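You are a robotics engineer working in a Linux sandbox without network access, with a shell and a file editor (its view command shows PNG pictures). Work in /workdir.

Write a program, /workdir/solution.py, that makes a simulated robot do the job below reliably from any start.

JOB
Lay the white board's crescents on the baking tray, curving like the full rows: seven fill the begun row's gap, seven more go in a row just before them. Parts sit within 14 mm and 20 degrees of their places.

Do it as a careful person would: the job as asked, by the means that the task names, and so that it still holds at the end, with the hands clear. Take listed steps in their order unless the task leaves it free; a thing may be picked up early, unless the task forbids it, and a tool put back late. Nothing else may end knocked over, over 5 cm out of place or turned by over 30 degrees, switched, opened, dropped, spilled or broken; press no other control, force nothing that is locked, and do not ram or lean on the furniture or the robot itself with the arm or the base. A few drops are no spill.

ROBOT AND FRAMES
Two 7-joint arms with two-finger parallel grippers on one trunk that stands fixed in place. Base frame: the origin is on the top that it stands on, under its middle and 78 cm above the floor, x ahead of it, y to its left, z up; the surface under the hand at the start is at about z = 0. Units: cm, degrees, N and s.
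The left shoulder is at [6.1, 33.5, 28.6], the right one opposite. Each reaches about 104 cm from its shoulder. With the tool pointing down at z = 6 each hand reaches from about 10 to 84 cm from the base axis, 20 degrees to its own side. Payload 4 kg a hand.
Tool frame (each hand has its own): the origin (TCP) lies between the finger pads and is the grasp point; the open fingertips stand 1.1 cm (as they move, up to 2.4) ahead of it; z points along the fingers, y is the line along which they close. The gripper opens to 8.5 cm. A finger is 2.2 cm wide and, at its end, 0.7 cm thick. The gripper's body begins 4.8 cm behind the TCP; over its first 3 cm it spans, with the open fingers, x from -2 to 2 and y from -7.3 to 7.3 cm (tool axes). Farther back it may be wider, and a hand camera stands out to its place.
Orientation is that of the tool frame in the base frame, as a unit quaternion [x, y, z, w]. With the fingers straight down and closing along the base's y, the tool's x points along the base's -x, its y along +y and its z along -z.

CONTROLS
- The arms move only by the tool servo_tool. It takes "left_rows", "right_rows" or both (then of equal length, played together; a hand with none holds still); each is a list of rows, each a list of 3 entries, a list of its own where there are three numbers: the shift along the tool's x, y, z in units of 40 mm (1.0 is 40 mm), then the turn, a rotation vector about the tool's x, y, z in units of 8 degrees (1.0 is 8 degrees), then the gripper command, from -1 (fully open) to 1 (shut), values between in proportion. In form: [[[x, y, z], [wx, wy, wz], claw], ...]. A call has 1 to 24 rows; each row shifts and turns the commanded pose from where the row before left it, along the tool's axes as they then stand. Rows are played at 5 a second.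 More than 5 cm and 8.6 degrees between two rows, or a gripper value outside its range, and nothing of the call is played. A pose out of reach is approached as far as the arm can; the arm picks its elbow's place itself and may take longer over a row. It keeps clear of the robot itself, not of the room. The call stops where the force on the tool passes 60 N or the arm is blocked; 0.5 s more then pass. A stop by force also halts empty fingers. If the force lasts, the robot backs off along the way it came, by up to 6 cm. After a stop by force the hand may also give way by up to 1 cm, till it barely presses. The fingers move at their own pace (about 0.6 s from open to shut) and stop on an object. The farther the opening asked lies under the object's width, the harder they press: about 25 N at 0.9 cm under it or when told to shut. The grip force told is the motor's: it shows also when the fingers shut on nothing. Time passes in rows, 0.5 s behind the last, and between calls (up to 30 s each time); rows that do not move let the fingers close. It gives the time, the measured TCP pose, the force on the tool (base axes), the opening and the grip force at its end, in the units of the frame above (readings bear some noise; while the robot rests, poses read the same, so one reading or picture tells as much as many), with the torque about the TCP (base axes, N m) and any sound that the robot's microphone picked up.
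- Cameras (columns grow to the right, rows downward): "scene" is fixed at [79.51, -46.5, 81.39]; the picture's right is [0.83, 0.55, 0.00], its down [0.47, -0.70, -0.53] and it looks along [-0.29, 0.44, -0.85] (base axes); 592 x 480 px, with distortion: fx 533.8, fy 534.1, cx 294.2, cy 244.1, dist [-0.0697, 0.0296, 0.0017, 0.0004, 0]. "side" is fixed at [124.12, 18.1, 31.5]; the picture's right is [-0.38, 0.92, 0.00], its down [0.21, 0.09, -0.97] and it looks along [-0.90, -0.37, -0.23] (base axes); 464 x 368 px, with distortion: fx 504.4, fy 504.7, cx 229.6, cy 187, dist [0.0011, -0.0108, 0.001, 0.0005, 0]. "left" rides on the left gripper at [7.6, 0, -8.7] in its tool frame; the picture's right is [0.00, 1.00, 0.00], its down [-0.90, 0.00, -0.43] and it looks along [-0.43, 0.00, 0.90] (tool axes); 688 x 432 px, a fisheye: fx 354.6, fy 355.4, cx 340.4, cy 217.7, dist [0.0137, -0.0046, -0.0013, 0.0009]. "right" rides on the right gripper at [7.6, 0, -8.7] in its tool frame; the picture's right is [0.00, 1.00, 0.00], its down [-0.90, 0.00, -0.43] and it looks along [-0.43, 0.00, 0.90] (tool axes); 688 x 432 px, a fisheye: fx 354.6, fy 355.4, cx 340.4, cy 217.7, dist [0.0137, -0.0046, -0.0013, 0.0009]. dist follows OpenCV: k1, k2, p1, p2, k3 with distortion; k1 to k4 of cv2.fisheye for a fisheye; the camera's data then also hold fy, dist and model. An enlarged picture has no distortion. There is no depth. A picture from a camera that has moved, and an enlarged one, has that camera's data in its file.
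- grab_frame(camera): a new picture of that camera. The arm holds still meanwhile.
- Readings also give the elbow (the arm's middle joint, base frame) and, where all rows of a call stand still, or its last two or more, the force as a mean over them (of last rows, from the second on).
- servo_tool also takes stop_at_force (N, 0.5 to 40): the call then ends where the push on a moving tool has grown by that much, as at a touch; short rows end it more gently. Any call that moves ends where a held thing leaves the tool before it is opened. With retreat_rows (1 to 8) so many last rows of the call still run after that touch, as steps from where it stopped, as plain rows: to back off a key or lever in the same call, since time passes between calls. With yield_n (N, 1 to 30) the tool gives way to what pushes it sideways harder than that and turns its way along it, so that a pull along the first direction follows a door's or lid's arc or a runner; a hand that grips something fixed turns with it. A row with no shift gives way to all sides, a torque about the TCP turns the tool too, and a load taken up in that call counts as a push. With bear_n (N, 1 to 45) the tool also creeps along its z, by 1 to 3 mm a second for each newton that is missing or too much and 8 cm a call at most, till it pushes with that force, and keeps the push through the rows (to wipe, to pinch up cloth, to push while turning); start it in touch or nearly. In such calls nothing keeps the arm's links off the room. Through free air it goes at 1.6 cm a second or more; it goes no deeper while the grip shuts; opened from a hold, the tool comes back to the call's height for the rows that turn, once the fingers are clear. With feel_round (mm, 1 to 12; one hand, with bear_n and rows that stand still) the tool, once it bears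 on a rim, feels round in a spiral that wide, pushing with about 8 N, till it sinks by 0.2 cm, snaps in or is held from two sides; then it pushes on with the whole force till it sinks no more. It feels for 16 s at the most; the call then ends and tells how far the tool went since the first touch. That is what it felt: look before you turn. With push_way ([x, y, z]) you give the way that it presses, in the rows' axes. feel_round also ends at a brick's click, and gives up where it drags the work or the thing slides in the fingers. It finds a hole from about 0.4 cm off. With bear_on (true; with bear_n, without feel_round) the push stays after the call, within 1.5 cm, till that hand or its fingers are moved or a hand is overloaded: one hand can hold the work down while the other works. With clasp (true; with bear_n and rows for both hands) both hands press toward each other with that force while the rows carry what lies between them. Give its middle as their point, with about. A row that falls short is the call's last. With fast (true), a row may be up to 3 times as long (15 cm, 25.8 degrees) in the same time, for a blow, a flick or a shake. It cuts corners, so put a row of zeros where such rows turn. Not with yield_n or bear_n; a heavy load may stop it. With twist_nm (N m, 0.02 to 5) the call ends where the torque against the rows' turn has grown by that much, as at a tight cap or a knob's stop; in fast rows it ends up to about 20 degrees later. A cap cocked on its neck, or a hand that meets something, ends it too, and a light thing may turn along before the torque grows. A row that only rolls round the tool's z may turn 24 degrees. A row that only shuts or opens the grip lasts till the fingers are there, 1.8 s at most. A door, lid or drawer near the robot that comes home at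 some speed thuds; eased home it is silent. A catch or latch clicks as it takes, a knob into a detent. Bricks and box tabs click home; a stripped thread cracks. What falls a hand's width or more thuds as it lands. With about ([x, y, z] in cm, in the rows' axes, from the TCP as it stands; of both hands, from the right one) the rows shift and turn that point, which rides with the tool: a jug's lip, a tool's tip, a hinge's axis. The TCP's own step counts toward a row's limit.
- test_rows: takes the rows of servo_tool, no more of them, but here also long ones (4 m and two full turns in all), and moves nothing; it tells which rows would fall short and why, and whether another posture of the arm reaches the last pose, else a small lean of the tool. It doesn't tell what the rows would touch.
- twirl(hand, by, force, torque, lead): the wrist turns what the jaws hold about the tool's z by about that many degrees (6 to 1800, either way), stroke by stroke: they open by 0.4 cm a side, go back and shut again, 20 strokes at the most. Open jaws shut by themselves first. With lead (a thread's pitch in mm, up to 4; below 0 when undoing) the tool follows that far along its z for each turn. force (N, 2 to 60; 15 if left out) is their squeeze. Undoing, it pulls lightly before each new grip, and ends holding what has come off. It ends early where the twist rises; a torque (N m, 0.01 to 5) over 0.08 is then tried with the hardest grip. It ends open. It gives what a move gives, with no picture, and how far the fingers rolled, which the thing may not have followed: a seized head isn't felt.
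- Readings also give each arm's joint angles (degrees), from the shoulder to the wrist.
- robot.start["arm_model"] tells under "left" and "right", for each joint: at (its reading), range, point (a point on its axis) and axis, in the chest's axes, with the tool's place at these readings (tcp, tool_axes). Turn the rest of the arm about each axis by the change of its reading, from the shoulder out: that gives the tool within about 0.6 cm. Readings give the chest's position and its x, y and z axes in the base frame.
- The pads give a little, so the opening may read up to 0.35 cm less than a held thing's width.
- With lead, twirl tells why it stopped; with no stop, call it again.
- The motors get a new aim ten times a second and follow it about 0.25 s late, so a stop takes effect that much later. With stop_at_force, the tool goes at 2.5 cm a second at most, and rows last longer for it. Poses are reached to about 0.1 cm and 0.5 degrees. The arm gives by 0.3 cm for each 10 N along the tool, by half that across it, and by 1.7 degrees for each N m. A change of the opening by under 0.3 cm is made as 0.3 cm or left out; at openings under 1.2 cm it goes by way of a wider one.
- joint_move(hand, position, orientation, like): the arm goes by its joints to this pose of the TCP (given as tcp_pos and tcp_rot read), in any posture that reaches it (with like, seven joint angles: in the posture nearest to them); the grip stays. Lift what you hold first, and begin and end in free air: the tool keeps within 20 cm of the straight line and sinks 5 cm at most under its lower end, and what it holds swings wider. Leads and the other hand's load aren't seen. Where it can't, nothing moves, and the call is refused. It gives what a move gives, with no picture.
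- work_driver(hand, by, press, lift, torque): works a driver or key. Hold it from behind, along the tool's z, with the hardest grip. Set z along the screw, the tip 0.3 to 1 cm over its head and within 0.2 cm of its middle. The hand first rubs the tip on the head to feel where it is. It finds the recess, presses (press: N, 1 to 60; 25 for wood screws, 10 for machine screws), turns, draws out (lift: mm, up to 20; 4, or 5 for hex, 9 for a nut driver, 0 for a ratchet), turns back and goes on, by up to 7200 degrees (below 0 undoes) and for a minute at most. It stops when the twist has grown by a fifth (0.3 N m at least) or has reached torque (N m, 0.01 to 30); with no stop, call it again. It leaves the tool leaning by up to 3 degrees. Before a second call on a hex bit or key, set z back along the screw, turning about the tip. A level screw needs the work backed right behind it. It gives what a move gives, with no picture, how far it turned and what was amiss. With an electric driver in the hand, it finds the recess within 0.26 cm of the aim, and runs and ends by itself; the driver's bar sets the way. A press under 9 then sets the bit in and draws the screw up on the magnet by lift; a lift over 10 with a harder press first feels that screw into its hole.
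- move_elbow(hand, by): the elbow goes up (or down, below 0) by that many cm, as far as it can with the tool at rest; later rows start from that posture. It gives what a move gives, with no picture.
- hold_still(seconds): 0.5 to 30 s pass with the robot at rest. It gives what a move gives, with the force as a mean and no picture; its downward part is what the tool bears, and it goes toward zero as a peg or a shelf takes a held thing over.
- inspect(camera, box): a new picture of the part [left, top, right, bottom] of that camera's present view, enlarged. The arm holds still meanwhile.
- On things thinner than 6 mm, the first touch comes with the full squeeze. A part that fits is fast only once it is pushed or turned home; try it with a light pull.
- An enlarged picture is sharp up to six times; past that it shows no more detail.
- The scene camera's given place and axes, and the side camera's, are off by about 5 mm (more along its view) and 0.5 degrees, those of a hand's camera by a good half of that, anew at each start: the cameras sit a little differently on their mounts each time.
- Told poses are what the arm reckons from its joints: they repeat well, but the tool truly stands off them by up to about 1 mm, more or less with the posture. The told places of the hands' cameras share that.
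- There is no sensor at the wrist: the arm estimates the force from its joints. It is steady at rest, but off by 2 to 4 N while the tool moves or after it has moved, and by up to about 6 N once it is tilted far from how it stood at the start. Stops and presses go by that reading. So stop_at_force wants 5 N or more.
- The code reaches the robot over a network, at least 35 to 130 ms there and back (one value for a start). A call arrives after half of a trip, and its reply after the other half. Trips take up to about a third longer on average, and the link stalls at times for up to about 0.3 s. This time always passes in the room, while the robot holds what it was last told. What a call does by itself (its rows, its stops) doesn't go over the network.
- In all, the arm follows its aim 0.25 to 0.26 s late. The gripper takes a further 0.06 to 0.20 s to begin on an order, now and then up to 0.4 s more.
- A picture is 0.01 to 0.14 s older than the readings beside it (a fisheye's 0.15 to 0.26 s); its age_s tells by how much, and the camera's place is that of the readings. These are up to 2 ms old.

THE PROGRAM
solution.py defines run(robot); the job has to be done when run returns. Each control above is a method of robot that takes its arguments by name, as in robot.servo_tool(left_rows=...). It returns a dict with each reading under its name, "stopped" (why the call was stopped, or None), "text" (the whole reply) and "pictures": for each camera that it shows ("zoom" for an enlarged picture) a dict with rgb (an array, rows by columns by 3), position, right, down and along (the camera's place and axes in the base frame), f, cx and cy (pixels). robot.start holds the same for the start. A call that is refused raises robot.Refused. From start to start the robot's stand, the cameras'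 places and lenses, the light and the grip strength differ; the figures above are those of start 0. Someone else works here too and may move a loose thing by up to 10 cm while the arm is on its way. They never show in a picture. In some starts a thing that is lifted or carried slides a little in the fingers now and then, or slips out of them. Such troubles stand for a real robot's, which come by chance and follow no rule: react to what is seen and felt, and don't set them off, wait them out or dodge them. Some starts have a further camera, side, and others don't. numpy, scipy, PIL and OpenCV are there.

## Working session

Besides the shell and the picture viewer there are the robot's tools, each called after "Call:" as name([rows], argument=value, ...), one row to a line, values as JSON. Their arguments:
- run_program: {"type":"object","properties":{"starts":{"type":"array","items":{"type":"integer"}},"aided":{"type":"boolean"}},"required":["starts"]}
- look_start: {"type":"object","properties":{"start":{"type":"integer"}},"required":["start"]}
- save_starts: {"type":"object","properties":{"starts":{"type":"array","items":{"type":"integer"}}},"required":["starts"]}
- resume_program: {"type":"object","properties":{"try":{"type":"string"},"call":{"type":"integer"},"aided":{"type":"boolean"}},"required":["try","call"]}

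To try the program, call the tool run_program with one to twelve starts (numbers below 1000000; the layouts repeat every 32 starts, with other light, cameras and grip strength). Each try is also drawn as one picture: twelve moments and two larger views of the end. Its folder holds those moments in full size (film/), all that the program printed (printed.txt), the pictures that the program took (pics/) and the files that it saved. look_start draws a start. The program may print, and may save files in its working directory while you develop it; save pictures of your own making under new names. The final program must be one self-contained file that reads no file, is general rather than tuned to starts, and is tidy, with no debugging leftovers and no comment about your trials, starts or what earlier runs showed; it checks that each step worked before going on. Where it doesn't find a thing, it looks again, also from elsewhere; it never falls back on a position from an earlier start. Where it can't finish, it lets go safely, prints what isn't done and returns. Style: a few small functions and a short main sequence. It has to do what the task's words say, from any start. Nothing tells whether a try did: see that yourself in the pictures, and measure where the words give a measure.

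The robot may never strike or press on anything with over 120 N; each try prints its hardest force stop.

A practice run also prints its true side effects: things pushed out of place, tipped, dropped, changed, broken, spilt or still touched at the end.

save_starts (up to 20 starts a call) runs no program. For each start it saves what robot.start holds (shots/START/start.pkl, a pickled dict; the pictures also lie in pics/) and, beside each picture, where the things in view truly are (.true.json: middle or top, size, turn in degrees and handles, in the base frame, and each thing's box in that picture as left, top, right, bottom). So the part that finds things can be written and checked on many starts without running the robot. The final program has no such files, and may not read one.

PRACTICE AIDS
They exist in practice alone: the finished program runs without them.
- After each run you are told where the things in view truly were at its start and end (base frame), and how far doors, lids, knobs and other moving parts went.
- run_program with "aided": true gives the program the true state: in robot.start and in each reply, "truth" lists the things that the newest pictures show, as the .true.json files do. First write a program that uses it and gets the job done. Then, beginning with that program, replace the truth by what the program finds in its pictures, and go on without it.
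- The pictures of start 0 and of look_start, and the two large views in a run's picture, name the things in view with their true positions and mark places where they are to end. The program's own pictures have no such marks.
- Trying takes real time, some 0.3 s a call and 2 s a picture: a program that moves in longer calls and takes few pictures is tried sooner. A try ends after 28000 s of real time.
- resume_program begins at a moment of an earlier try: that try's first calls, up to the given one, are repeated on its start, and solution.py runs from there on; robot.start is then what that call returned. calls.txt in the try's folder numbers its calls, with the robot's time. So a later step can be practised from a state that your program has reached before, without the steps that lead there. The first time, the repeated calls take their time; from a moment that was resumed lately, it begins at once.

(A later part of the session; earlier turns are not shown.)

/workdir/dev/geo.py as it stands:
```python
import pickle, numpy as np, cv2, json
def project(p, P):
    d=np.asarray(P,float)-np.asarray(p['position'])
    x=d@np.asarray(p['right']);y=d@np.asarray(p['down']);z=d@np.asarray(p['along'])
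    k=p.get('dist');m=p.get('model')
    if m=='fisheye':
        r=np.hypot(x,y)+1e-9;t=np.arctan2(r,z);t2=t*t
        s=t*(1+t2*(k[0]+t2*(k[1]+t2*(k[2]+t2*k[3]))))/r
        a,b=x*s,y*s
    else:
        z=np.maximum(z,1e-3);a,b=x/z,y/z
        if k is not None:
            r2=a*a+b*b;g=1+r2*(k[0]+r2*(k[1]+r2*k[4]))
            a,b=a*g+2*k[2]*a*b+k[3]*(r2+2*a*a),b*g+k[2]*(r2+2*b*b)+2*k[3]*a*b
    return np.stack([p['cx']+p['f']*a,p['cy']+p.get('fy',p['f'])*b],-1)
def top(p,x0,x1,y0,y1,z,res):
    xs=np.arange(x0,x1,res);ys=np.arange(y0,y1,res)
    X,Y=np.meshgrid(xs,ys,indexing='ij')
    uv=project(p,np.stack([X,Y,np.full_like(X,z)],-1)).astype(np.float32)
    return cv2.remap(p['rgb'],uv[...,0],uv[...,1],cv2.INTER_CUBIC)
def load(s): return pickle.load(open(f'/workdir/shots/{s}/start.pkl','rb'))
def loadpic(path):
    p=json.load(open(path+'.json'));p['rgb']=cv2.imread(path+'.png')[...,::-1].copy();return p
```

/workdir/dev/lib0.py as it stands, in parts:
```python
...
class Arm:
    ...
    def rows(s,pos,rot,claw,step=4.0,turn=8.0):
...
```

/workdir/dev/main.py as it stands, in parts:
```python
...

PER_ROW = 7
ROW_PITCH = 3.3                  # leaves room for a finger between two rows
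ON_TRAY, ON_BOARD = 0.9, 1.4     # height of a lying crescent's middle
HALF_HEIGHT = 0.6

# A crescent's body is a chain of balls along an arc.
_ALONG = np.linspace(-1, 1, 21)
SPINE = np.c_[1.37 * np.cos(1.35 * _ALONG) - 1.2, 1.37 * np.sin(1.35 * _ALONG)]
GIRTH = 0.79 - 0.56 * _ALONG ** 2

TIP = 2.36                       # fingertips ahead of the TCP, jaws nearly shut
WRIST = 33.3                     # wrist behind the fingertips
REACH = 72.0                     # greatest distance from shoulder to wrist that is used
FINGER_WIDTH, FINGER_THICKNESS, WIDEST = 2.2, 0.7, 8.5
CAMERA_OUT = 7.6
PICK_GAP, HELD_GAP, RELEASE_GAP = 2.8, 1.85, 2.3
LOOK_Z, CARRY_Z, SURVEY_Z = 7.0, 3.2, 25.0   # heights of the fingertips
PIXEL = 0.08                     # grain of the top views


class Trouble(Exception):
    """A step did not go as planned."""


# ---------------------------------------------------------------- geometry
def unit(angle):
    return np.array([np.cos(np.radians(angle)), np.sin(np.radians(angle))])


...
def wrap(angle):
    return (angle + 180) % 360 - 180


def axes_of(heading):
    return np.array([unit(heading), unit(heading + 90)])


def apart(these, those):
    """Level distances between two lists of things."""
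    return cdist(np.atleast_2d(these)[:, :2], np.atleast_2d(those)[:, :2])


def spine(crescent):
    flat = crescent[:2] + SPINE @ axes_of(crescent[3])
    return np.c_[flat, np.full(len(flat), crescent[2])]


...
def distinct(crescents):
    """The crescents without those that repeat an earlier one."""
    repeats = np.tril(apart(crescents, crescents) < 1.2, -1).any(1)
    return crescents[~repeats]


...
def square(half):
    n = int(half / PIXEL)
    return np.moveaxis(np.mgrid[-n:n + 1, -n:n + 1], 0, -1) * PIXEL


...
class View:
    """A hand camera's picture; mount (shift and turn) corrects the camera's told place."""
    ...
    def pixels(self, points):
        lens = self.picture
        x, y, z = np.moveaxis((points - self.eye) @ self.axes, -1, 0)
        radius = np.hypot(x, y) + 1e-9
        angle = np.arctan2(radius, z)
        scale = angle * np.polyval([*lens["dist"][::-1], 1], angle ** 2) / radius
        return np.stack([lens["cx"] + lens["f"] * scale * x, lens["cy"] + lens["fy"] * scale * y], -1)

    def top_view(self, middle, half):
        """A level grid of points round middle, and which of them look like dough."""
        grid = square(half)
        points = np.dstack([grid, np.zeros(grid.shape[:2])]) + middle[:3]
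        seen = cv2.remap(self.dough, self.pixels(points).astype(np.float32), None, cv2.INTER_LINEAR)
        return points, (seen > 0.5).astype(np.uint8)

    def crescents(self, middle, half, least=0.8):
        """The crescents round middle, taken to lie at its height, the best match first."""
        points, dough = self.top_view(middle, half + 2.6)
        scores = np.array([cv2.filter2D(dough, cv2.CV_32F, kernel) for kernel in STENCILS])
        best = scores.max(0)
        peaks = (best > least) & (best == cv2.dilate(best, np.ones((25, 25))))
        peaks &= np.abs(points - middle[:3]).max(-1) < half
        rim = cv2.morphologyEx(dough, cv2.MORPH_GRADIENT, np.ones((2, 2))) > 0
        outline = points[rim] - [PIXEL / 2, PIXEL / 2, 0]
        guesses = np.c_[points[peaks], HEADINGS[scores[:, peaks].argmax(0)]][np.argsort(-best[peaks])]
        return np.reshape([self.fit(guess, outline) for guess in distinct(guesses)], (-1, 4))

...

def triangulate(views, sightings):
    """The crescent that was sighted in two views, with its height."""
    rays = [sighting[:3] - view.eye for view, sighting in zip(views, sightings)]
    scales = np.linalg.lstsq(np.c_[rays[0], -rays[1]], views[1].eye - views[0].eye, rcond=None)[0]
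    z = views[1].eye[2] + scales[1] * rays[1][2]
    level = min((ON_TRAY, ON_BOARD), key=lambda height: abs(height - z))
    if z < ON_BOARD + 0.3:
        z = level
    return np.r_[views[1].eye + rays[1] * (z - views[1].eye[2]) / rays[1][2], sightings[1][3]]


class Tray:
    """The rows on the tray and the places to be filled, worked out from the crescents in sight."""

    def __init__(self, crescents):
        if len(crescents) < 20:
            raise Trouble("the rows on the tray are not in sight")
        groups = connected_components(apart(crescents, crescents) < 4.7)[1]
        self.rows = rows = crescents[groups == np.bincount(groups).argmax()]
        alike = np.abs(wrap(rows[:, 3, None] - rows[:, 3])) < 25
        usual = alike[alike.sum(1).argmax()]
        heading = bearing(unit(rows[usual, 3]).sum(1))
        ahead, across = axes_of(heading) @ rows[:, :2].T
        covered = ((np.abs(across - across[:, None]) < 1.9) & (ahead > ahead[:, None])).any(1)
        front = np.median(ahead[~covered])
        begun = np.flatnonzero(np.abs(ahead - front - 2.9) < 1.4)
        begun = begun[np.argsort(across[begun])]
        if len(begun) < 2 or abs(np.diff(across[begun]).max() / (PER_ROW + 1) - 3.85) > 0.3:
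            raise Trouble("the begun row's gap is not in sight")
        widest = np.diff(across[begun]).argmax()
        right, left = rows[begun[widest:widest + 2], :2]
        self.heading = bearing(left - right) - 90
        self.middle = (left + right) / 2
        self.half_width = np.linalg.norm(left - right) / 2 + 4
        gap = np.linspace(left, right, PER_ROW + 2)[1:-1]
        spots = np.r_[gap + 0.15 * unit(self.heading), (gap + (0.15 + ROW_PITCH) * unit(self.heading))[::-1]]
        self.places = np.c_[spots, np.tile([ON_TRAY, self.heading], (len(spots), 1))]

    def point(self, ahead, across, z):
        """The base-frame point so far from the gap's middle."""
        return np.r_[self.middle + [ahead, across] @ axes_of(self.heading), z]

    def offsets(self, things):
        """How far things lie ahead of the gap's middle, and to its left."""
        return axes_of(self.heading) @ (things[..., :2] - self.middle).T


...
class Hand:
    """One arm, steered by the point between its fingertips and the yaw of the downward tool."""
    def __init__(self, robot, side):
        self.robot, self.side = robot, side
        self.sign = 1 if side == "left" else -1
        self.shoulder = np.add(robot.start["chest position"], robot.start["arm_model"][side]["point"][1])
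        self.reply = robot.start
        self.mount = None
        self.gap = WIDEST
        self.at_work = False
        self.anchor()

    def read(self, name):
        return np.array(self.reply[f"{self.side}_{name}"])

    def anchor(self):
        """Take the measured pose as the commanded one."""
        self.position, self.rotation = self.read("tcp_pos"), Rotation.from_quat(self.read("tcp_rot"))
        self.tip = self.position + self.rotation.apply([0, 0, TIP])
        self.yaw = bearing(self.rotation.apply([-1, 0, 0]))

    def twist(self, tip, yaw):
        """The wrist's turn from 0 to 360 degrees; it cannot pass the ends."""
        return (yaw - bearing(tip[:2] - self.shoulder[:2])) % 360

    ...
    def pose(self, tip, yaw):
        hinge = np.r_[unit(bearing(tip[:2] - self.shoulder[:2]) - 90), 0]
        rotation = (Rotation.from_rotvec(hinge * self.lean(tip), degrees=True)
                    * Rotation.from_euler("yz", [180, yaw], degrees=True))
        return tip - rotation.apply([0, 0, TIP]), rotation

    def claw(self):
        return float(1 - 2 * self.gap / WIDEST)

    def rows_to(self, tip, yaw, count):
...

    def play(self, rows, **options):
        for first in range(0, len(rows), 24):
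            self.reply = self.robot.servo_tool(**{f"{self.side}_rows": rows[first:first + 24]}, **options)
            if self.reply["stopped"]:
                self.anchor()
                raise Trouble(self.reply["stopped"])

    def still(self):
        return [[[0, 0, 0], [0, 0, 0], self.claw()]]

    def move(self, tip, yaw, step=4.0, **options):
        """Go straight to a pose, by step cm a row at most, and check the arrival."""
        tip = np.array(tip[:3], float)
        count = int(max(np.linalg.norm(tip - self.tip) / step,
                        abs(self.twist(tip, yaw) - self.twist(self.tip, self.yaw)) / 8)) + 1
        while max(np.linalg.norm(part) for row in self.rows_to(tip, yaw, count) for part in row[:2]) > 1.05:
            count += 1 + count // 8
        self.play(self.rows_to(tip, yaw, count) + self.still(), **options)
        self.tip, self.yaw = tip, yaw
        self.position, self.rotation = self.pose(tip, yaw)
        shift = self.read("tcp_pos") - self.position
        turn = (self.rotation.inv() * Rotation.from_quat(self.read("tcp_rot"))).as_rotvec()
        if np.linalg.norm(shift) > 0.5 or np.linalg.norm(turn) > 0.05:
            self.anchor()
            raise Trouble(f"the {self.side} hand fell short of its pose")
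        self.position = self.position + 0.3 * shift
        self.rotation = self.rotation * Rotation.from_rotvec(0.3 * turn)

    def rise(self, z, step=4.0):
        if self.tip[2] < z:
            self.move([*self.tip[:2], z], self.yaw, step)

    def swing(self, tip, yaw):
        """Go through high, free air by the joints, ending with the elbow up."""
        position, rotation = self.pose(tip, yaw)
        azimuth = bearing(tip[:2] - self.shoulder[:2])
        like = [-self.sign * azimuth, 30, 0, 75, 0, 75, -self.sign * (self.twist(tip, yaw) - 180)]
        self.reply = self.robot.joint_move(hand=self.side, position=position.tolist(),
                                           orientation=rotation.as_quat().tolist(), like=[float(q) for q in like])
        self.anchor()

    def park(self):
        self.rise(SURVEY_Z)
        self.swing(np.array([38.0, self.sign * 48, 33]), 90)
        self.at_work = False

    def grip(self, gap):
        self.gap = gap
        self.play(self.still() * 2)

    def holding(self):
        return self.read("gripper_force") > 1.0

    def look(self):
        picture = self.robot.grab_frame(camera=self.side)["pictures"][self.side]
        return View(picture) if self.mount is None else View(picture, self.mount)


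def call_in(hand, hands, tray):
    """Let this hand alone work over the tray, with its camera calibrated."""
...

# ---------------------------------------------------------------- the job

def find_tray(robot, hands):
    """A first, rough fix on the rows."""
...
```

View /workdir/runs/008_start0/film.png

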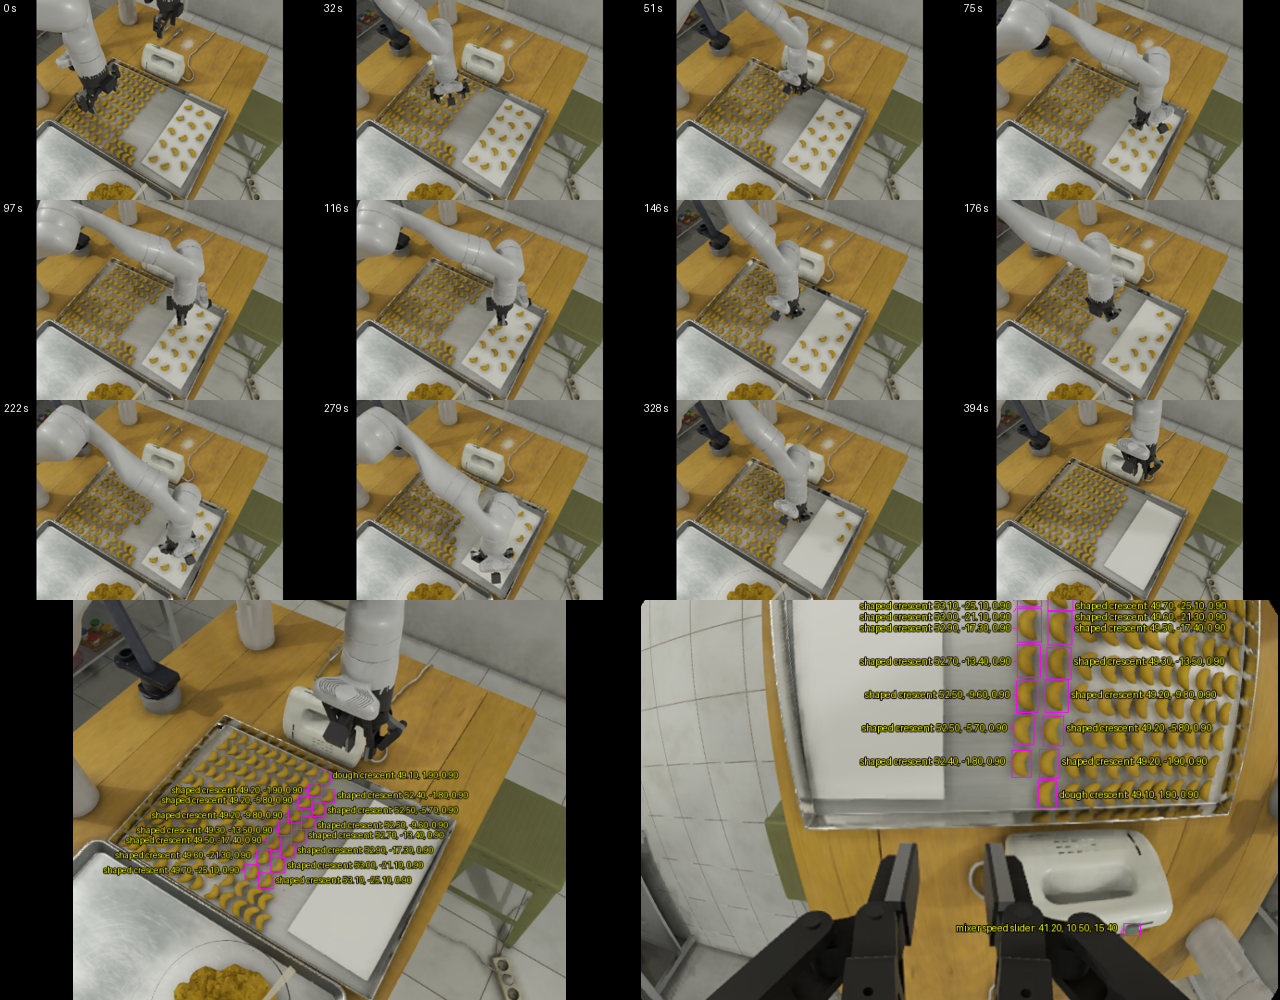

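```bash
cd /workdir && ls runs/008_start0/pics | grep png | tail -4; ls runs/008_start0/pics | grep png | head -12; cat > dev/t_fp.py <<'E'
import sys;sys.path.insert(0,'dev')
from geo import *
from main import *
import glob
np.set_printoptions(precision=2,suppress=True)
fs=sorted(glob.glob('runs/008_start0/pics/*_right.png'))[-2:]
m=np.r_[.16,-.24,-.29,np.radians([.02,.34,-.82])]
ims=[]
for f in fs:
    p=loadpic(f[:-4]);v=View(p,m)
    a=v.crescents(np.array([60.3,-13.3,.9]),26,least=.6);b=v.crescents(np.array([60.3,-13.3,.9]),26,least=.7);c=v.crescents(np.array([60.3,-13.3,.9]),26,least=.8)
    print(len(a),len(b),len(c));print(a[len(c):])
    im=p['rgb'].copy()
    for k,x in enumerate(a):
        col=(0,255,0) if k<len(c) else (255,0,0) if k<len(b) else (0,0,255)
        cv2.polylines(im,[v.pixels(spine(x)).round().astype(np.int32)],False,col,1)
    ims.append(im)
cv2.imwrite('dev/t.png',cv2.resize(np.vstack(ims),None,fx=1.5,fy=1.5)[...,::-1])
E
python3 dev/t_fp.py
```

```text
343_right.png
350_right.png
352_right.png
354_right.png
000_left.png
000_right.png
000_scene.png
000_side.png
007_right.png
009_right.png
012_right.png
014_right.png
018_right.png
020_right.png
023_right.png
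025_right.png
73 67 61
[[ 40.3   -2.29   0.9   -2.18]
 [ 34.68  -7.23   0.9  -12.48]
 [ 34.75   0.33   0.9  -23.44]
 [ 37.57  -2.91   0.9    6.62]
 [ 37.7    0.68   0.9    7.27]
 [ 45.46   4.77   0.9  213.61]
 [ 39.97   1.     0.9  -10.92]
 [ 81.1    6.59   0.9  271.98]
 [ 81.6   -8.99   0.9  181.15]
 [ 81.73 -11.66   0.9  183.04]
 [ 81.75 -12.87   0.9    1.39]
 [ 48.62  -0.61   0.9  199.06]]
49 44 42
[[ 38.   -22.6    0.9   -3.46]
 [ 81.83  -7.23   0.9  175.41]
 [ 40.17 -21.88   0.9   32.92]
 [ 82.38 -16.44   0.9   16.52]
 [ 52.94   7.22   0.9  310.45]
 [ 48.54   5.21   0.9  239.8 ]
 [ 43.26   4.48   0.9   95.97]]
```

View /workdir/dev/t.png

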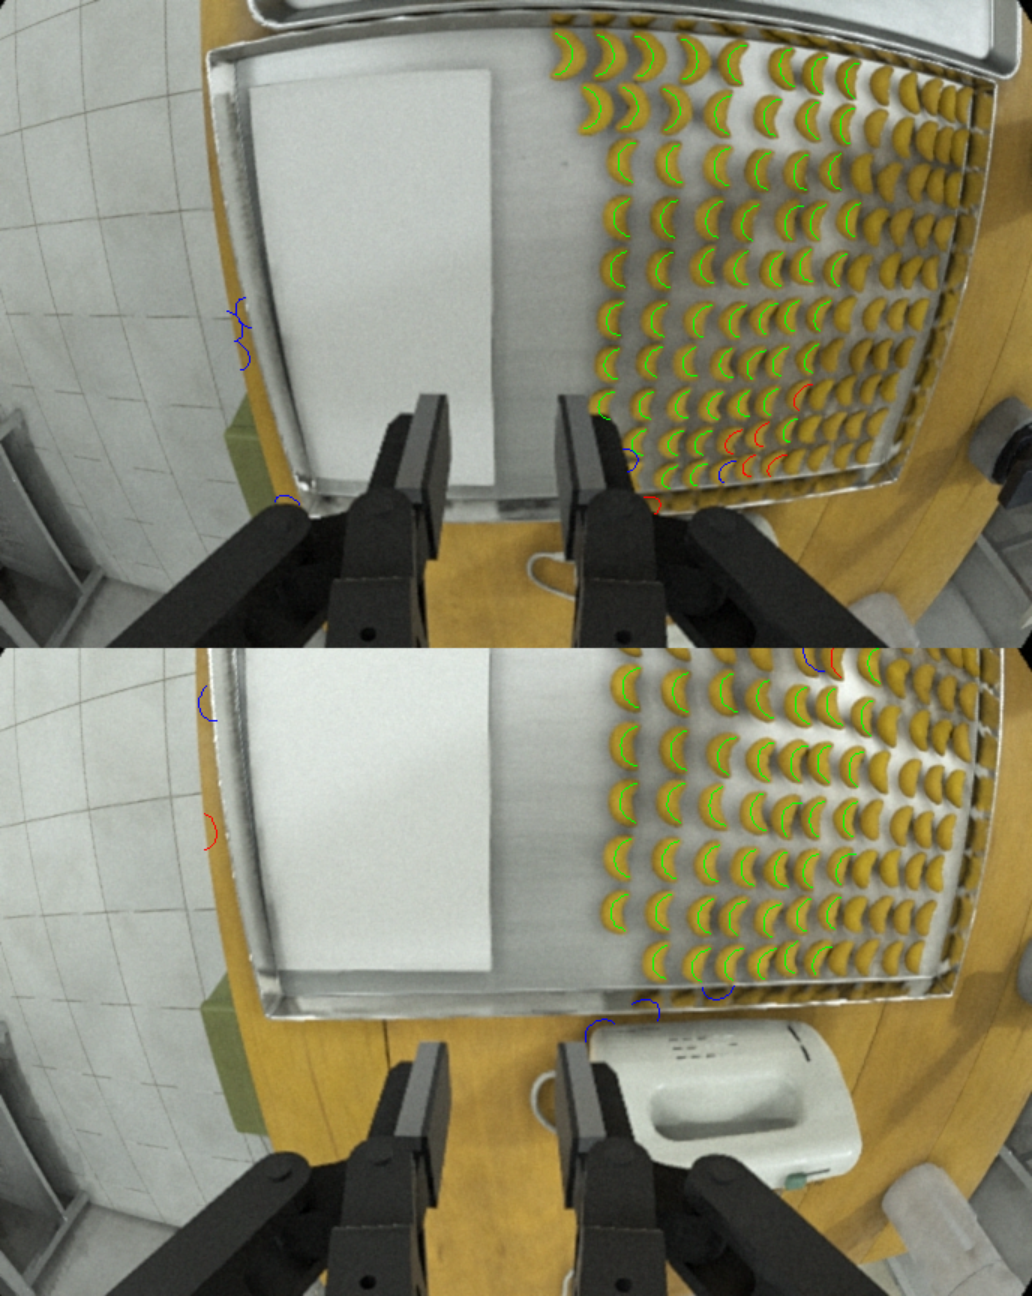

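```bash
cd /workdir && cp dev/main.py dev/main_v1.py && python3 - <<'E'
import sys;sys.path.insert(0,'dev')
from geo import load,json
from main import *
class R: pass
for s in (0,3,8,21,27):
    r=R();r.start=load(s)
    tray=find_tray(r,[Hand(r,'left'),Hand(r,'right')])
    tr=json.load(open(f'shots/{s}/pics/000_scene.true.json'))['things']
    print(s,[(x['name'],tray.offsets(np.array(x['centre'])).round(1).tolist(),round(wrap(x['yaw']-tray.heading))) for x in tr if x['name']!='shaped crescent'])
    if s==0: print([(tray.offsets(np.array(x['centre'])).round(1).tolist(),round(wrap(x['yaw']-84.4-tray.heading))) for x in tr if x['name']=='shaped crescent'])
    if s==3: print([(tray.offsets(np.array(x['centre'])).round(1).tolist(),round(wrap(x['yaw']-84.4-tray.heading))) for x in tr if x['name']=='shaped crescent'])
E
cat > dev/edit1.py <<'E'
import re
s=open('dev/main_v1.py').read()
head,rest=s.split('def triangulate')
tray=rest[rest.index('class Tray'):rest.index('# ---------------------------------------------------------------- the job')]
open('dev/main.py','w').write(head+tray)
E
python3 dev/edit1.py; wc -l dev/main.py
```

```text
355 dev/main.pyTraceback (most recent call last):
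  File "<stdin>", line 9, in <module>
KeyError: 'yaw'
```

```bash
cd /workdir && python3 - <<'E'
import sys;sys.path.insert(0,'dev')
from geo import load,json
from main_v1 import *
class R: pass
for s in (0,3,8,21,27):
    r=R();r.start=load(s)
    tray=find_tray(r,[Hand(r,'left'),Hand(r,'right')])
    tr=json.load(open(f'shots/{s}/pics/000_scene.true.json'))['things']
    print(s,[(x['name'],tray.offsets(np.array(x['centre'])).round(1).tolist(),round(wrap(x.get('yaw',0)-tray.heading))) for x in tr if x['name']!='shaped crescent'])
    if s in (0,3,27): print('   ',[(tray.offsets(np.array(x['centre'])).round(1).tolist(),round(wrap(x['yaw']-84.4-tray.heading))) for x in tr if x['name']=='shaped crescent'])
E
```

```text
0 [('mixer speed slider', [-7.7, 24.4], -1), ('hand mixer', [-4.8, 24.7], 93)]
    [([14.1, -13.4], -48), ([13.9, -6.4], 52), ([14.1, 0.0], 64), ([14.2, 6.8], -44), ([14.6, 13.2], -44), ([19.2, -13.5], -40), ([19.4, -6.7], 57), ([19.4, -0.3], -34), ([19.7, 6.5], 64), ([20.0, 13.4], -34), ([24.9, -9.7], 36), ([25.2, -3.6], 60), ([24.9, 3.5], -17), ([25.4, 10.1], 58)]
3 [('mixer speed slider', [-7.7, 24.6], 2), ('hand mixer', [-4.8, 24.9], 93)]
    [([14.3, -13.1], -47), ([14.1, -6.1], 53), ([14.1, 0.3], 65), ([14.2, 7.2], -43), ([14.6, 13.6], -43), ([19.3, -13.1], -39), ([19.5, -6.3], 58), ([19.5, 0.0], -33), ([19.7, 6.8], 65), ([20.0, 13.8], -33), ([25.0, -9.3], 37), ([25.3, -3.2], 61), ([25.0, 3.8], -16), ([25.4, 10.4], 59)]
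8 [('mixer speed slider', [-7.7, 23.8], 6), ('hand mixer', [-4.8, 24.2], 94)]
21 [('dough crescent', [-10.1, -16.1], -42), ('dough crescent', [-6.6, -16.0], -42)]
27 [('mixer speed slider', [-7.6, 24.0], 5), ('hand mixer', [-4.7, 24.3], 94)]
    [([14.8, -13.5], -47), ([14.5, -6.5], 54), ([14.5, -0.0], 65), ([14.6, 6.8], -43), ([14.9, 13.1], -43), ([19.9, -13.5], -39), ([20.0, -6.7], 58), ([19.9, -0.4], -33), ([20.2, 6.5], 65), ([20.3, 13.3], -33), ([25.5, -9.7], 37), ([25.8, -3.5], 61), ([25.4, 3.6], -16), ([25.7, 10.1], 59)]
```

```bash
cd /workdir && cat > dev/edit2.py <<'E'
s=open('dev/main.py').read()
def rep(a,b):
    global s
    assert s.count(a)==1,(s.count(a),a)
    s=s.replace(a,b)

rep(s[s.index('PER_ROW = 7'):s.index('# A crescent\'s body')],'''PER_ROW = 7
COLUMN_PITCH = 3.85
ROW_PITCH = 3.3                  # leaves room for a finger between two rows
TRAY_AHEAD = 31.0                # how far the tray runs on beyond the begun row
ON_TRAY, ON_BOARD = 0.9, 1.4     # height of a lying crescent's middle
HALF_HEIGHT = 0.6

''')
rep(s[s.index('TIP = 2.36'):s.index('class Trouble')],'''TIP = 2.36                       # fingertips ahead of the TCP, jaws nearly shut
WRIST = 33.3                     # wrist behind the fingertips
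REACH = 72.0                     # greatest distance from shoulder to wrist that is used
CAMERA_OUT = 7.6                 # hand camera beside the TCP
FINGER_WIDTH, FINGER_THICKNESS, WIDEST = 2.2, 0.7, 8.5
PICK_GAPS = (3.0, 2.4)           # openings round a crescent: in the open, among others
SQUEEZE_GAPS = (2.0, 1.68, 1.55, 1.42)
RELEASE_GAP = 2.3
FIRM, TOO_FIRM = 1.5, 7.0        # grip forces: holds a crescent, dents it
CARRY_Z, LOOK_Z, SURVEY_Z = 2.6, 5.0, 25.0   # heights of the fingertips
PIXEL = 0.08                     # grain of the top views


''')
rep('''    def top_view(self, middle, half):
        """A level grid of points round middle, and which of them look like dough."""
        grid = square(half)
        points = np.dstack([grid, np.zeros(grid.shape[:2])]) + middle[:3]
        seen = cv2.remap(self.dough, self.pixels(points).astype(np.float32), None, cv2.INTER_LINEAR)
        return points, (seen > 0.5).astype(np.uint8)
''','''    def is_dough(self, points):
        """Which points of a grid are seen in the colour of dough."""
        return cv2.remap(self.dough, self.pixels(points).astype(np.float32), None, cv2.INTER_LINEAR) > 0.5
''')
rep('''        points, dough = self.top_view(middle, half + 2.6)
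''','''        points = np.pad(square(half + 2.6), ((0, 0), (0, 0), (0, 1))) + middle[:3]
        dough = self.is_dough(points).astype(np.uint8)
''')
rep('(PER_ROW + 1) - 3.85)','(PER_ROW + 1) - COLUMN_PITCH)')
rep('''np.linalg.norm(left - right) / 2 + 4''','''np.linalg.norm(left - right) / 2 + COLUMN_PITCH / 2''')
rep(s[s.index('    def play(self'):s.index('    def rise(self')],'''    def play(self, rows, **options):
        for first in range(0, len(rows), 24):
            self.reply = self.robot.servo_tool(**{f"{self.side}_rows": rows[first:first + 24]}, **options)
            if self.reply["stopped"]:
                self.anchor()
                raise Trouble(self.reply["stopped"])

    def still(self):
        return [[[0, 0, 0], [0, 0, 0], self.claw()]]

    def settle(self, tip, yaw):
        self.tip, self.yaw = tip, yaw
        self.position, self.rotation = self.pose(tip, yaw)

    def move(self, tip, yaw, step=4.0, **options):
        """Go straight to a pose, by step cm a row at most, and check the arrival."""
        tip = np.array(tip[:3], float)
        count = int(max(np.linalg.norm(tip - self.tip) / step,
                        abs(self.twist(tip, yaw) - self.twist(self.tip, self.yaw)) / 8)) + 1
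        while max(np.linalg.norm(part) for row in self.rows_to(tip, yaw, count) for part in row[:2]) > 1.05:
            count += 1 + count // 8
        self.play(self.rows_to(tip, yaw, count) + self.still(), **options)
        self.settle(tip, yaw)
        shift = self.read("tcp_pos") - self.position
        turn = (self.rotation.inv() * Rotation.from_quat(self.read("tcp_rot"))).as_rotvec()
        if np.linalg.norm(shift) > 0.6 or np.linalg.norm(turn) > 0.05:
            self.anchor()
            raise Trouble(f"the {self.side} hand fell short of its pose")
        self.position = self.position + 0.3 * shift
        self.rotation = self.rotation * Rotation.from_rotvec(0.3 * turn)

    def touch(self):
        """Lower the hand slowly until it barely bears on what is under it."""
        spot, yaw = self.tip[:2], self.yaw
        try:
            self.move([*spot, -0.3], yaw, step=0.2, stop_at_force=5)
        except Trouble:
            self.settle(np.r_[spot, self.tip[2]], yaw)
        else:
            raise Trouble("there is no ground under the hand")

''')
rep('''        self.play(self.still() * 2)

    def holding(self):
        return self.read("gripper_force") > 1.0
''','''        self.play(self.still() * 2)
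        return self.read("gripper_force")

    def holding(self):
        return self.read("gripper_force") > 0.6 * FIRM
''')
rep('''        self.at_work = False
        self.anchor()
''','''        self.at_work = False
        self.taken_from = None
        self.anchor()
''')
s+='''# ---------------------------------------------------------------- the job

def lookouts(robot, hands):
    """Lists of views to search for the tray: from where the hands stand, then from elsewhere."""
    yield [View(robot.start["pictures"][hand.side]) for hand in hands]
    left, right = hands
    for spot in ((50, -12), (50, 6), (50, -30), (60, -12), (38, -12)):
        if left.at_work:
            left.park()
        right.rise(SURVEY_Z)
        right.swing(np.r_[spot, SURVEY_Z + 3], 180)
        yield [right.look()]


def find_tray(robot, hands):
    """Fix the rows roughly, then measure them with the nearer hand's calibrated camera."""
    for attempt, views in enumerate(lookouts(robot, hands)):
        try:
            seen = [view.crescents(np.r_[view.eye[:2] + 28 * view.axes[:2, 2], ON_TRAY], 36) for view in views]
            rough = Tray(distinct(np.concatenate(seen)))
            hand = min(hands, key=lambda hand: np.linalg.norm(hand.shoulder[:2] - rough.middle))
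            call_in(hand, hands, rough)
            return Tray(survey(hand, rough, attempt))
        except Trouble as trouble:
            print(f"Looking again: {trouble}.")
    raise Trouble("the tray was not found")


def survey(hand, tray, attempt):
    """All crescents on the tray and the board; each attempt looks from another spot."""
    hand.rise(LOOK_Z)
    found = []
    for side in (-1, 1):
        hand.move(tray.point((11, 15, 7)[attempt % 3], 8 * side, SURVEY_Z), tray.heading + 90)
        seen = hand.look().crescents(tray.point(11, 0, ON_TRAY), 26, least=(0.7, 0.7, 0.6)[attempt % 3])
        found.append(seen[side * tray.offsets(seen)[1] > -1])
    return distinct(np.concatenate(found))


def sits(crescents, places):
    """For each crescent and each place, whether the one lies well in the other."""
    return (apart(crescents, places) < 0.7) & (np.abs(wrap(crescents[:, 3, None] - places[:, 3])) < 12)


def take_stock(tray, crescents):
    """The crescents still to be laid, and the places still to be filled."""
    ahead, across = tray.offsets(crescents)
    crescents = crescents[(ahead > -1.6) & (ahead < TRAY_AHEAD) & (np.abs(across) < tray.half_width)]
    crescents = crescents[apart(crescents, tray.rows).min(1) > 0.8]
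    laid = sits(crescents, tray.places)
    return crescents[~laid.any(1)], tray.places[~laid.any(0)]


def next_pair(tray, loose, empty, failures):
    """Which crescent goes next and where: the gap's places first, and no path over waiting crescents."""
    failed = (apart(loose, failures) < 1.2).sum(1)
    queue = np.argsort(tray.offsets(loose)[0] + TRAY_AHEAD * failed)
    near = apart(loose, empty) < 2.6
    blocked = near.sum(0) - near[queue[0]] > 0
    gap = tray.offsets(empty)[0] < ROW_PITCH / 2
    row = np.flatnonzero(next(part for part in (gap & ~blocked, ~blocked, blocked) if part.any()))
    places = linear_sum_assignment(apart(loose[queue[:len(row)]], empty[row]) ** 2)[1]
    return queue[0], row[places[0]]


def choose_grip(hands, tray, crescent, place):
    """The hand, and its yaw against the crescent's heading, that suit both the pick and the place."""
    def cost(option):
        hand, turn = option
        total = 4 * (not hand.at_work) + 3 * (turn < 0)
        for spot, over_rim in ((crescent, 1), (place, 1000)):
            camera = spot[:2] - CAMERA_OUT * unit(spot[3] + turn)
            total += 2 * hand.lean(spot) + 10 * max(0, abs(hand.twist(spot, spot[3] + turn) - 180) - 162)
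            total += over_rim * max(0, tray.offsets(camera)[1] - tray.half_width)
        return total

    return min(((hand, turn) for hand in hands for turn in (90, -90)), key=cost)


def finger_marks(crescent, gap):
    """A grid of points under the two fingers, opened by gap round a crescent."""
    out = gap / 2 + np.linspace(0.1, FINGER_THICKNESS, 7)
    marks = np.dstack(np.meshgrid(np.r_[-out, out], np.linspace(-0.5, 0.5, 21) * FINGER_WIDTH))
    return np.pad(marks @ axes_of(crescent[3]), ((0, 0), (0, 0), (0, 1))) + crescent[:3]


def locate(hand, crescent, turn):
    """Look at a crescent from close above; give its pose and an opening that clears its neighbours."""
    hand.rise(LOOK_Z)
    hand.gap = PICK_GAPS[0]
    hand.move([*crescent[:2], LOOK_Z], crescent[3] + turn)
    view = hand.look()
    seen = view.crescents(np.r_[crescent[:2], ON_BOARD], 1.5, least=0.6)
    if not len(seen) or abs(wrap(seen[0, 3] - crescent[3])) > 25:
        raise Trouble("a crescent is no longer where it was")
    for gap in PICK_GAPS:
        if view.is_dough(finger_marks(seen[0], gap)).mean() < 0.03:
            return seen[0], gap
    raise Trouble("there is no room for the fingers round a crescent")


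def squeeze(hand):
    """Close in small steps until the crescent is just held; the jaws make no step under 0.3 cm."""
    for gap in SQUEEZE_GAPS:
        if hand.gap - gap < 0.3:
            hand.grip(SQUEEZE_GAPS[0])
        force = hand.grip(gap)
        if force > TOO_FIRM:
            hand.grip(RELEASE_GAP)
            raise Trouble("the fingers have met something hard")
        if force > FIRM:
            return
    raise Trouble("the fingers found nothing")


def pick(hand, crescent, turn, gap):
    """Feel for the ground on both sides of a crescent, take it across its belly and lift it."""
    yaw, lean = crescent[3] + turn, hand.lean(crescent)
    hand.gap = gap
    hand.move([*crescent[:2], CARRY_Z], yaw, step=1.0, stop_at_force=8)
    hand.touch()
    if hand.tip[2] > ON_BOARD - HALF_HEIGHT + 0.3 + 0.04 * lean:
        raise Trouble("a finger has landed on something")
    hand.move(hand.tip + [0, 0, max(0.02, 0.1 - 0.015 * lean)], yaw)
    hand.taken_from = hand.tip, yaw
    squeeze(hand)
    hand.rise(hand.tip[2] + 0.4, step=0.3)
    if not hand.holding():
        raise Trouble("the grip missed")
    hand.rise(CARRY_Z, step=0.7)


def aim(hand, tray, place, turn):
    """Carry the crescent up to the rows; give the hand's pose that suits how it sits in the fingers."""
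    yaw = place[3] + turn
    hand.move(tray.point(2 * ROW_PITCH + 0.5, tray.offsets(place)[1], CARRY_Z), yaw, step=3.0)
    view = hand.look()
    held = view.crescents(hand.tip + [0, 0, HALF_HEIGHT - 0.1], 1.3, least=0.5)
    if not len(held):
        raise Trouble("the crescent is not seen in the fingers")
    if view.is_dough(spine(place)[None]).mean() > 0.15:
        raise Trouble("something lies in the place")
    off_centre, slew = (held[0, :2] - hand.tip[:2]) @ unit(yaw), wrap(held[0, 3] - place[3])
    print("   in hand", round(off_centre, 2), round(slew, 1))
    if abs(slew) > 20:
        raise Trouble("the crescent sits askew in the fingers")
    return place[:2] - off_centre * unit(yaw), yaw - np.clip(slew, -12, 12)


def set_down(hand, tip, yaw):
    hand.move([*tip[:2], CARRY_Z], yaw, step=3.0)
    hand.move(tip, yaw, step=0.5, stop_at_force=8)
    hand.grip(RELEASE_GAP)
    hand.rise(CARRY_Z, step=0.7)


def transfer(hands, tray, crescent, place):
    hand, turn = choose_grip(hands, tray, crescent, place)
    call_in(hand, hands, tray)
    crescent, gap = locate(hand, crescent, turn)
    print(hand.side, turn, np.round(crescent, 2).tolist(), "->", np.round(place, 2).tolist(), "lean %.1f" % hand.lean(crescent), gap)
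    pick(hand, crescent, turn, gap)
    spot, yaw = aim(hand, tray, place, turn)
    set_down(hand, np.r_[spot, ON_TRAY - HALF_HEIGHT + 0.2 + 0.03 * hand.lean(crescent)], yaw)
    hand.rise(LOOK_Z)
    laid = hand.look().crescents(place, 1.5, least=0.6)
    if len(laid): print("   laid", np.round(laid[0] - place, 2).tolist())
    if not sits(laid, place[None]).any():
        raise Trouble("a crescent does not sit in its place")


def let_go(hand):
    """Put back what the hand still holds, open it and lift it clear."""
    if hand.taken_from and hand.holding():
        try:
            set_down(hand, *hand.taken_from)
        except Trouble:
            hand.touch()
    hand.grip(max(hand.gap, RELEASE_GAP))
    hand.rise(LOOK_Z, step=1.0)


def at_work(hands):
    return next(hand for hand in hands if hand.at_work)


def fill(hands, tray):
    """Lay crescents until a survey shows every place filled; give the number left empty."""
    failures = np.zeros((0, 4))
    for attempt in range(ATTEMPTS + 1):
        loose, empty = take_stock(tray, survey(at_work(hands), tray, attempt))
        print(len(loose), "loose,", len(empty), "empty")
        if not len(empty) or attempt == ATTEMPTS:
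            return len(empty)
        try:
            while len(loose) and len(empty):
                i, j = next_pair(tray, loose, empty, failures)
                transfer(hands, tray, loose[i], empty[j])
                loose, empty = np.delete(loose, i, axis=0), np.delete(empty, j, axis=0)
        except Trouble as trouble:
            print(f"Looking again: {trouble}.")
            failures = np.r_[failures, loose[[i]]]
            let_go(at_work(hands))


def run(robot):
    hands = [Hand(robot, "left"), Hand(robot, "right")]
    try:
        left_empty = fill(hands, find_tray(robot, hands))
        print(f"Not done: {left_empty} places are still empty." if left_empty else "Both rows are laid.")
    except (Trouble, robot.Refused) as trouble:
        print(f"Not done, the rows are not complete: {trouble}.")
        let_go(at_work(hands))
'''
rep('PIXEL = 0.08 ','ATTEMPTS = 20\nPIXEL = 0.08 ')
open('dev/main.py','w').write(s)
E
python3 dev/edit2.py && sed -n '/^class Hand/,/^def lookouts/p' dev/main.py | head -170
```

```text
class Hand:
    """One arm, steered by the point between its fingertips and the yaw of the downward tool."""

    def __init__(self, robot, side):
        self.robot, self.side = robot, side
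        self.sign = 1 if side == "left" else -1
        self.shoulder = np.add(robot.start["chest position"], robot.start["arm_model"][side]["point"][1])
        self.reply = robot.start
        self.mount = None
        self.gap = WIDEST
        self.at_work = False
        self.taken_from = None
        self.anchor()

    def read(self, name):
        return np.array(self.reply[f"{self.side}_{name}"])

    def anchor(self):
        """Take the measured pose as the commanded one."""
        self.position, self.rotation = self.read("tcp_pos"), Rotation.from_quat(self.read("tcp_rot"))
        self.tip = self.position + self.rotation.apply([0, 0, TIP])
        self.yaw = bearing(self.rotation.apply([-1, 0, 0]))

    def twist(self, tip, yaw):
        """The wrist's turn from 0 to 360 degrees; it cannot pass the ends."""
        return (yaw - bearing(tip[:2] - self.shoulder[:2])) % 360

    def lean(self, tip):
        """By how many degrees the tool has to point outward to reach this point."""
        leans = np.arange(0, 45, 0.1)
        out, up = np.linalg.norm(tip[:2] - self.shoulder[:2]), tip[2] - self.shoulder[2]
        span = np.hypot(out - WRIST * np.sin(np.radians(leans)), up + WRIST * np.cos(np.radians(leans)))
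        return leans[np.argmax(span <= max(REACH, span.min()))]

    def pose(self, tip, yaw):
        hinge = np.r_[unit(bearing(tip[:2] - self.shoulder[:2]) - 90), 0]
        rotation = (Rotation.from_rotvec(hinge * self.lean(tip), degrees=True)
                    * Rotation.from_euler("yz", [180, yaw], degrees=True))
        return tip - rotation.apply([0, 0, TIP]), rotation

    def claw(self):
        return float(1 - 2 * self.gap / WIDEST)

    def rows_to(self, tip, yaw, count):
        position, rotation, rows = self.position, self.rotation, []
        twists = np.linspace(self.twist(self.tip, self.yaw), self.twist(tip, yaw), count + 1)
        for point, twist in zip(np.linspace(self.tip, tip, count + 1)[1:], twists[1:]):
            goal, turned = self.pose(point, twist + bearing(point[:2] - self.shoulder[:2]))
            shift, turn = rotation.inv().apply(goal - position), (rotation.inv() * turned).as_rotvec(degrees=True)
            rows.append([(shift / 4).tolist(), (turn / 8).tolist(), self.claw()])
            position, rotation = goal, turned
        return rows

    def play(self, rows, **options):
        for first in range(0, len(rows), 24):
            self.reply = self.robot.servo_tool(**{f"{self.side}_rows": rows[first:first + 24]}, **options)
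            if self.reply["stopped"]:
                self.anchor()
                raise Trouble(self.reply["stopped"])

    def still(self):
        return [[[0, 0, 0], [0, 0, 0], self.claw()]]

    def settle(self, tip, yaw):
        self.tip, self.yaw = tip, yaw
        self.position, self.rotation = self.pose(tip, yaw)

    def move(self, tip, yaw, step=4.0, **options):
        """Go straight to a pose, by step cm a row at most, and check the arrival."""
        tip = np.array(tip[:3], float)
        count = int(max(np.linalg.norm(tip - self.tip) / step,
                        abs(self.twist(tip, yaw) - self.twist(self.tip, self.yaw)) / 8)) + 1
        while max(np.linalg.norm(part) for row in self.rows_to(tip, yaw, count) for part in row[:2]) > 1.05:
            count += 1 + count // 8
        self.play(self.rows_to(tip, yaw, count) + self.still(), **options)
        self.settle(tip, yaw)
        shift = self.read("tcp_pos") - self.position
        turn = (self.rotation.inv() * Rotation.from_quat(self.read("tcp_rot"))).as_rotvec()
        if np.linalg.norm(shift) > 0.6 or np.linalg.norm(turn) > 0.05:
            self.anchor()
            raise Trouble(f"the {self.side} hand fell short of its pose")
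        self.position = self.position + 0.3 * shift
        self.rotation = self.rotation * Rotation.from_rotvec(0.3 * turn)

    def touch(self):
        """Lower the hand slowly until it barely bears on what is under it."""
        spot, yaw = self.tip[:2], self.yaw
        try:
            self.move([*spot, -0.3], yaw, step=0.2, stop_at_force=5)
        except Trouble:
            self.settle(np.r_[spot, self.tip[2]], yaw)
        else:
            raise Trouble("there is no ground under the hand")

    def rise(self, z, step=4.0):
        if self.tip[2] < z:
            self.move([*self.tip[:2], z], self.yaw, step)

    def swing(self, tip, yaw):
        """Go through high, free air by the joints, ending with the elbow up."""
        position, rotation = self.pose(tip, yaw)
        azimuth = bearing(tip[:2] - self.shoulder[:2])
        like = [-self.sign * azimuth, 30, 0, 75, 0, 75, -self.sign * (self.twist(tip, yaw) - 180)]
        self.reply = self.robot.joint_move(hand=self.side, position=position.tolist(),
                                           orientation=rotation.as_quat().tolist(), like=[float(q) for q in like])
        self.anchor()

    def park(self):
        self.rise(SURVEY_Z)
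        self.swing(np.array([38.0, self.sign * 48, 33]), 90)
        self.at_work = False

    def grip(self, gap):
        self.gap = gap
        self.play(self.still() * 2)
        return self.read("gripper_force")

    def holding(self):
        return self.read("gripper_force") > 0.6 * FIRM

    def look(self):
        picture = self.robot.grab_frame(camera=self.side)["pictures"][self.side]
        return View(picture) if self.mount is None else View(picture, self.mount)


def call_in(hand, hands, tray):
    """Let this hand alone work over the tray, with its camera calibrated."""
    for other in hands:
        if other is not hand and other.at_work:
            other.park()
    if not hand.at_work:
        hand.rise(SURVEY_Z)
        hand.swing(tray.point(0, 0, SURVEY_Z + 3), tray.heading + 90)
        hand.at_work = True
    if hand.mount is None:
        views = []
        for turn, ahead, z in ((150, -7, 14), (90, -5, 7), (45, -3, 7), (135, -5, 5)):
            hand.move(tray.point(ahead, 0, z), tray.heading + turn)
            views.append(hand.look())
        hand.mount = fit_mount(views, tray.point(-5, -4, ON_TRAY))


# ---------------------------------------------------------------- the job

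def lookouts(robot, hands):
```

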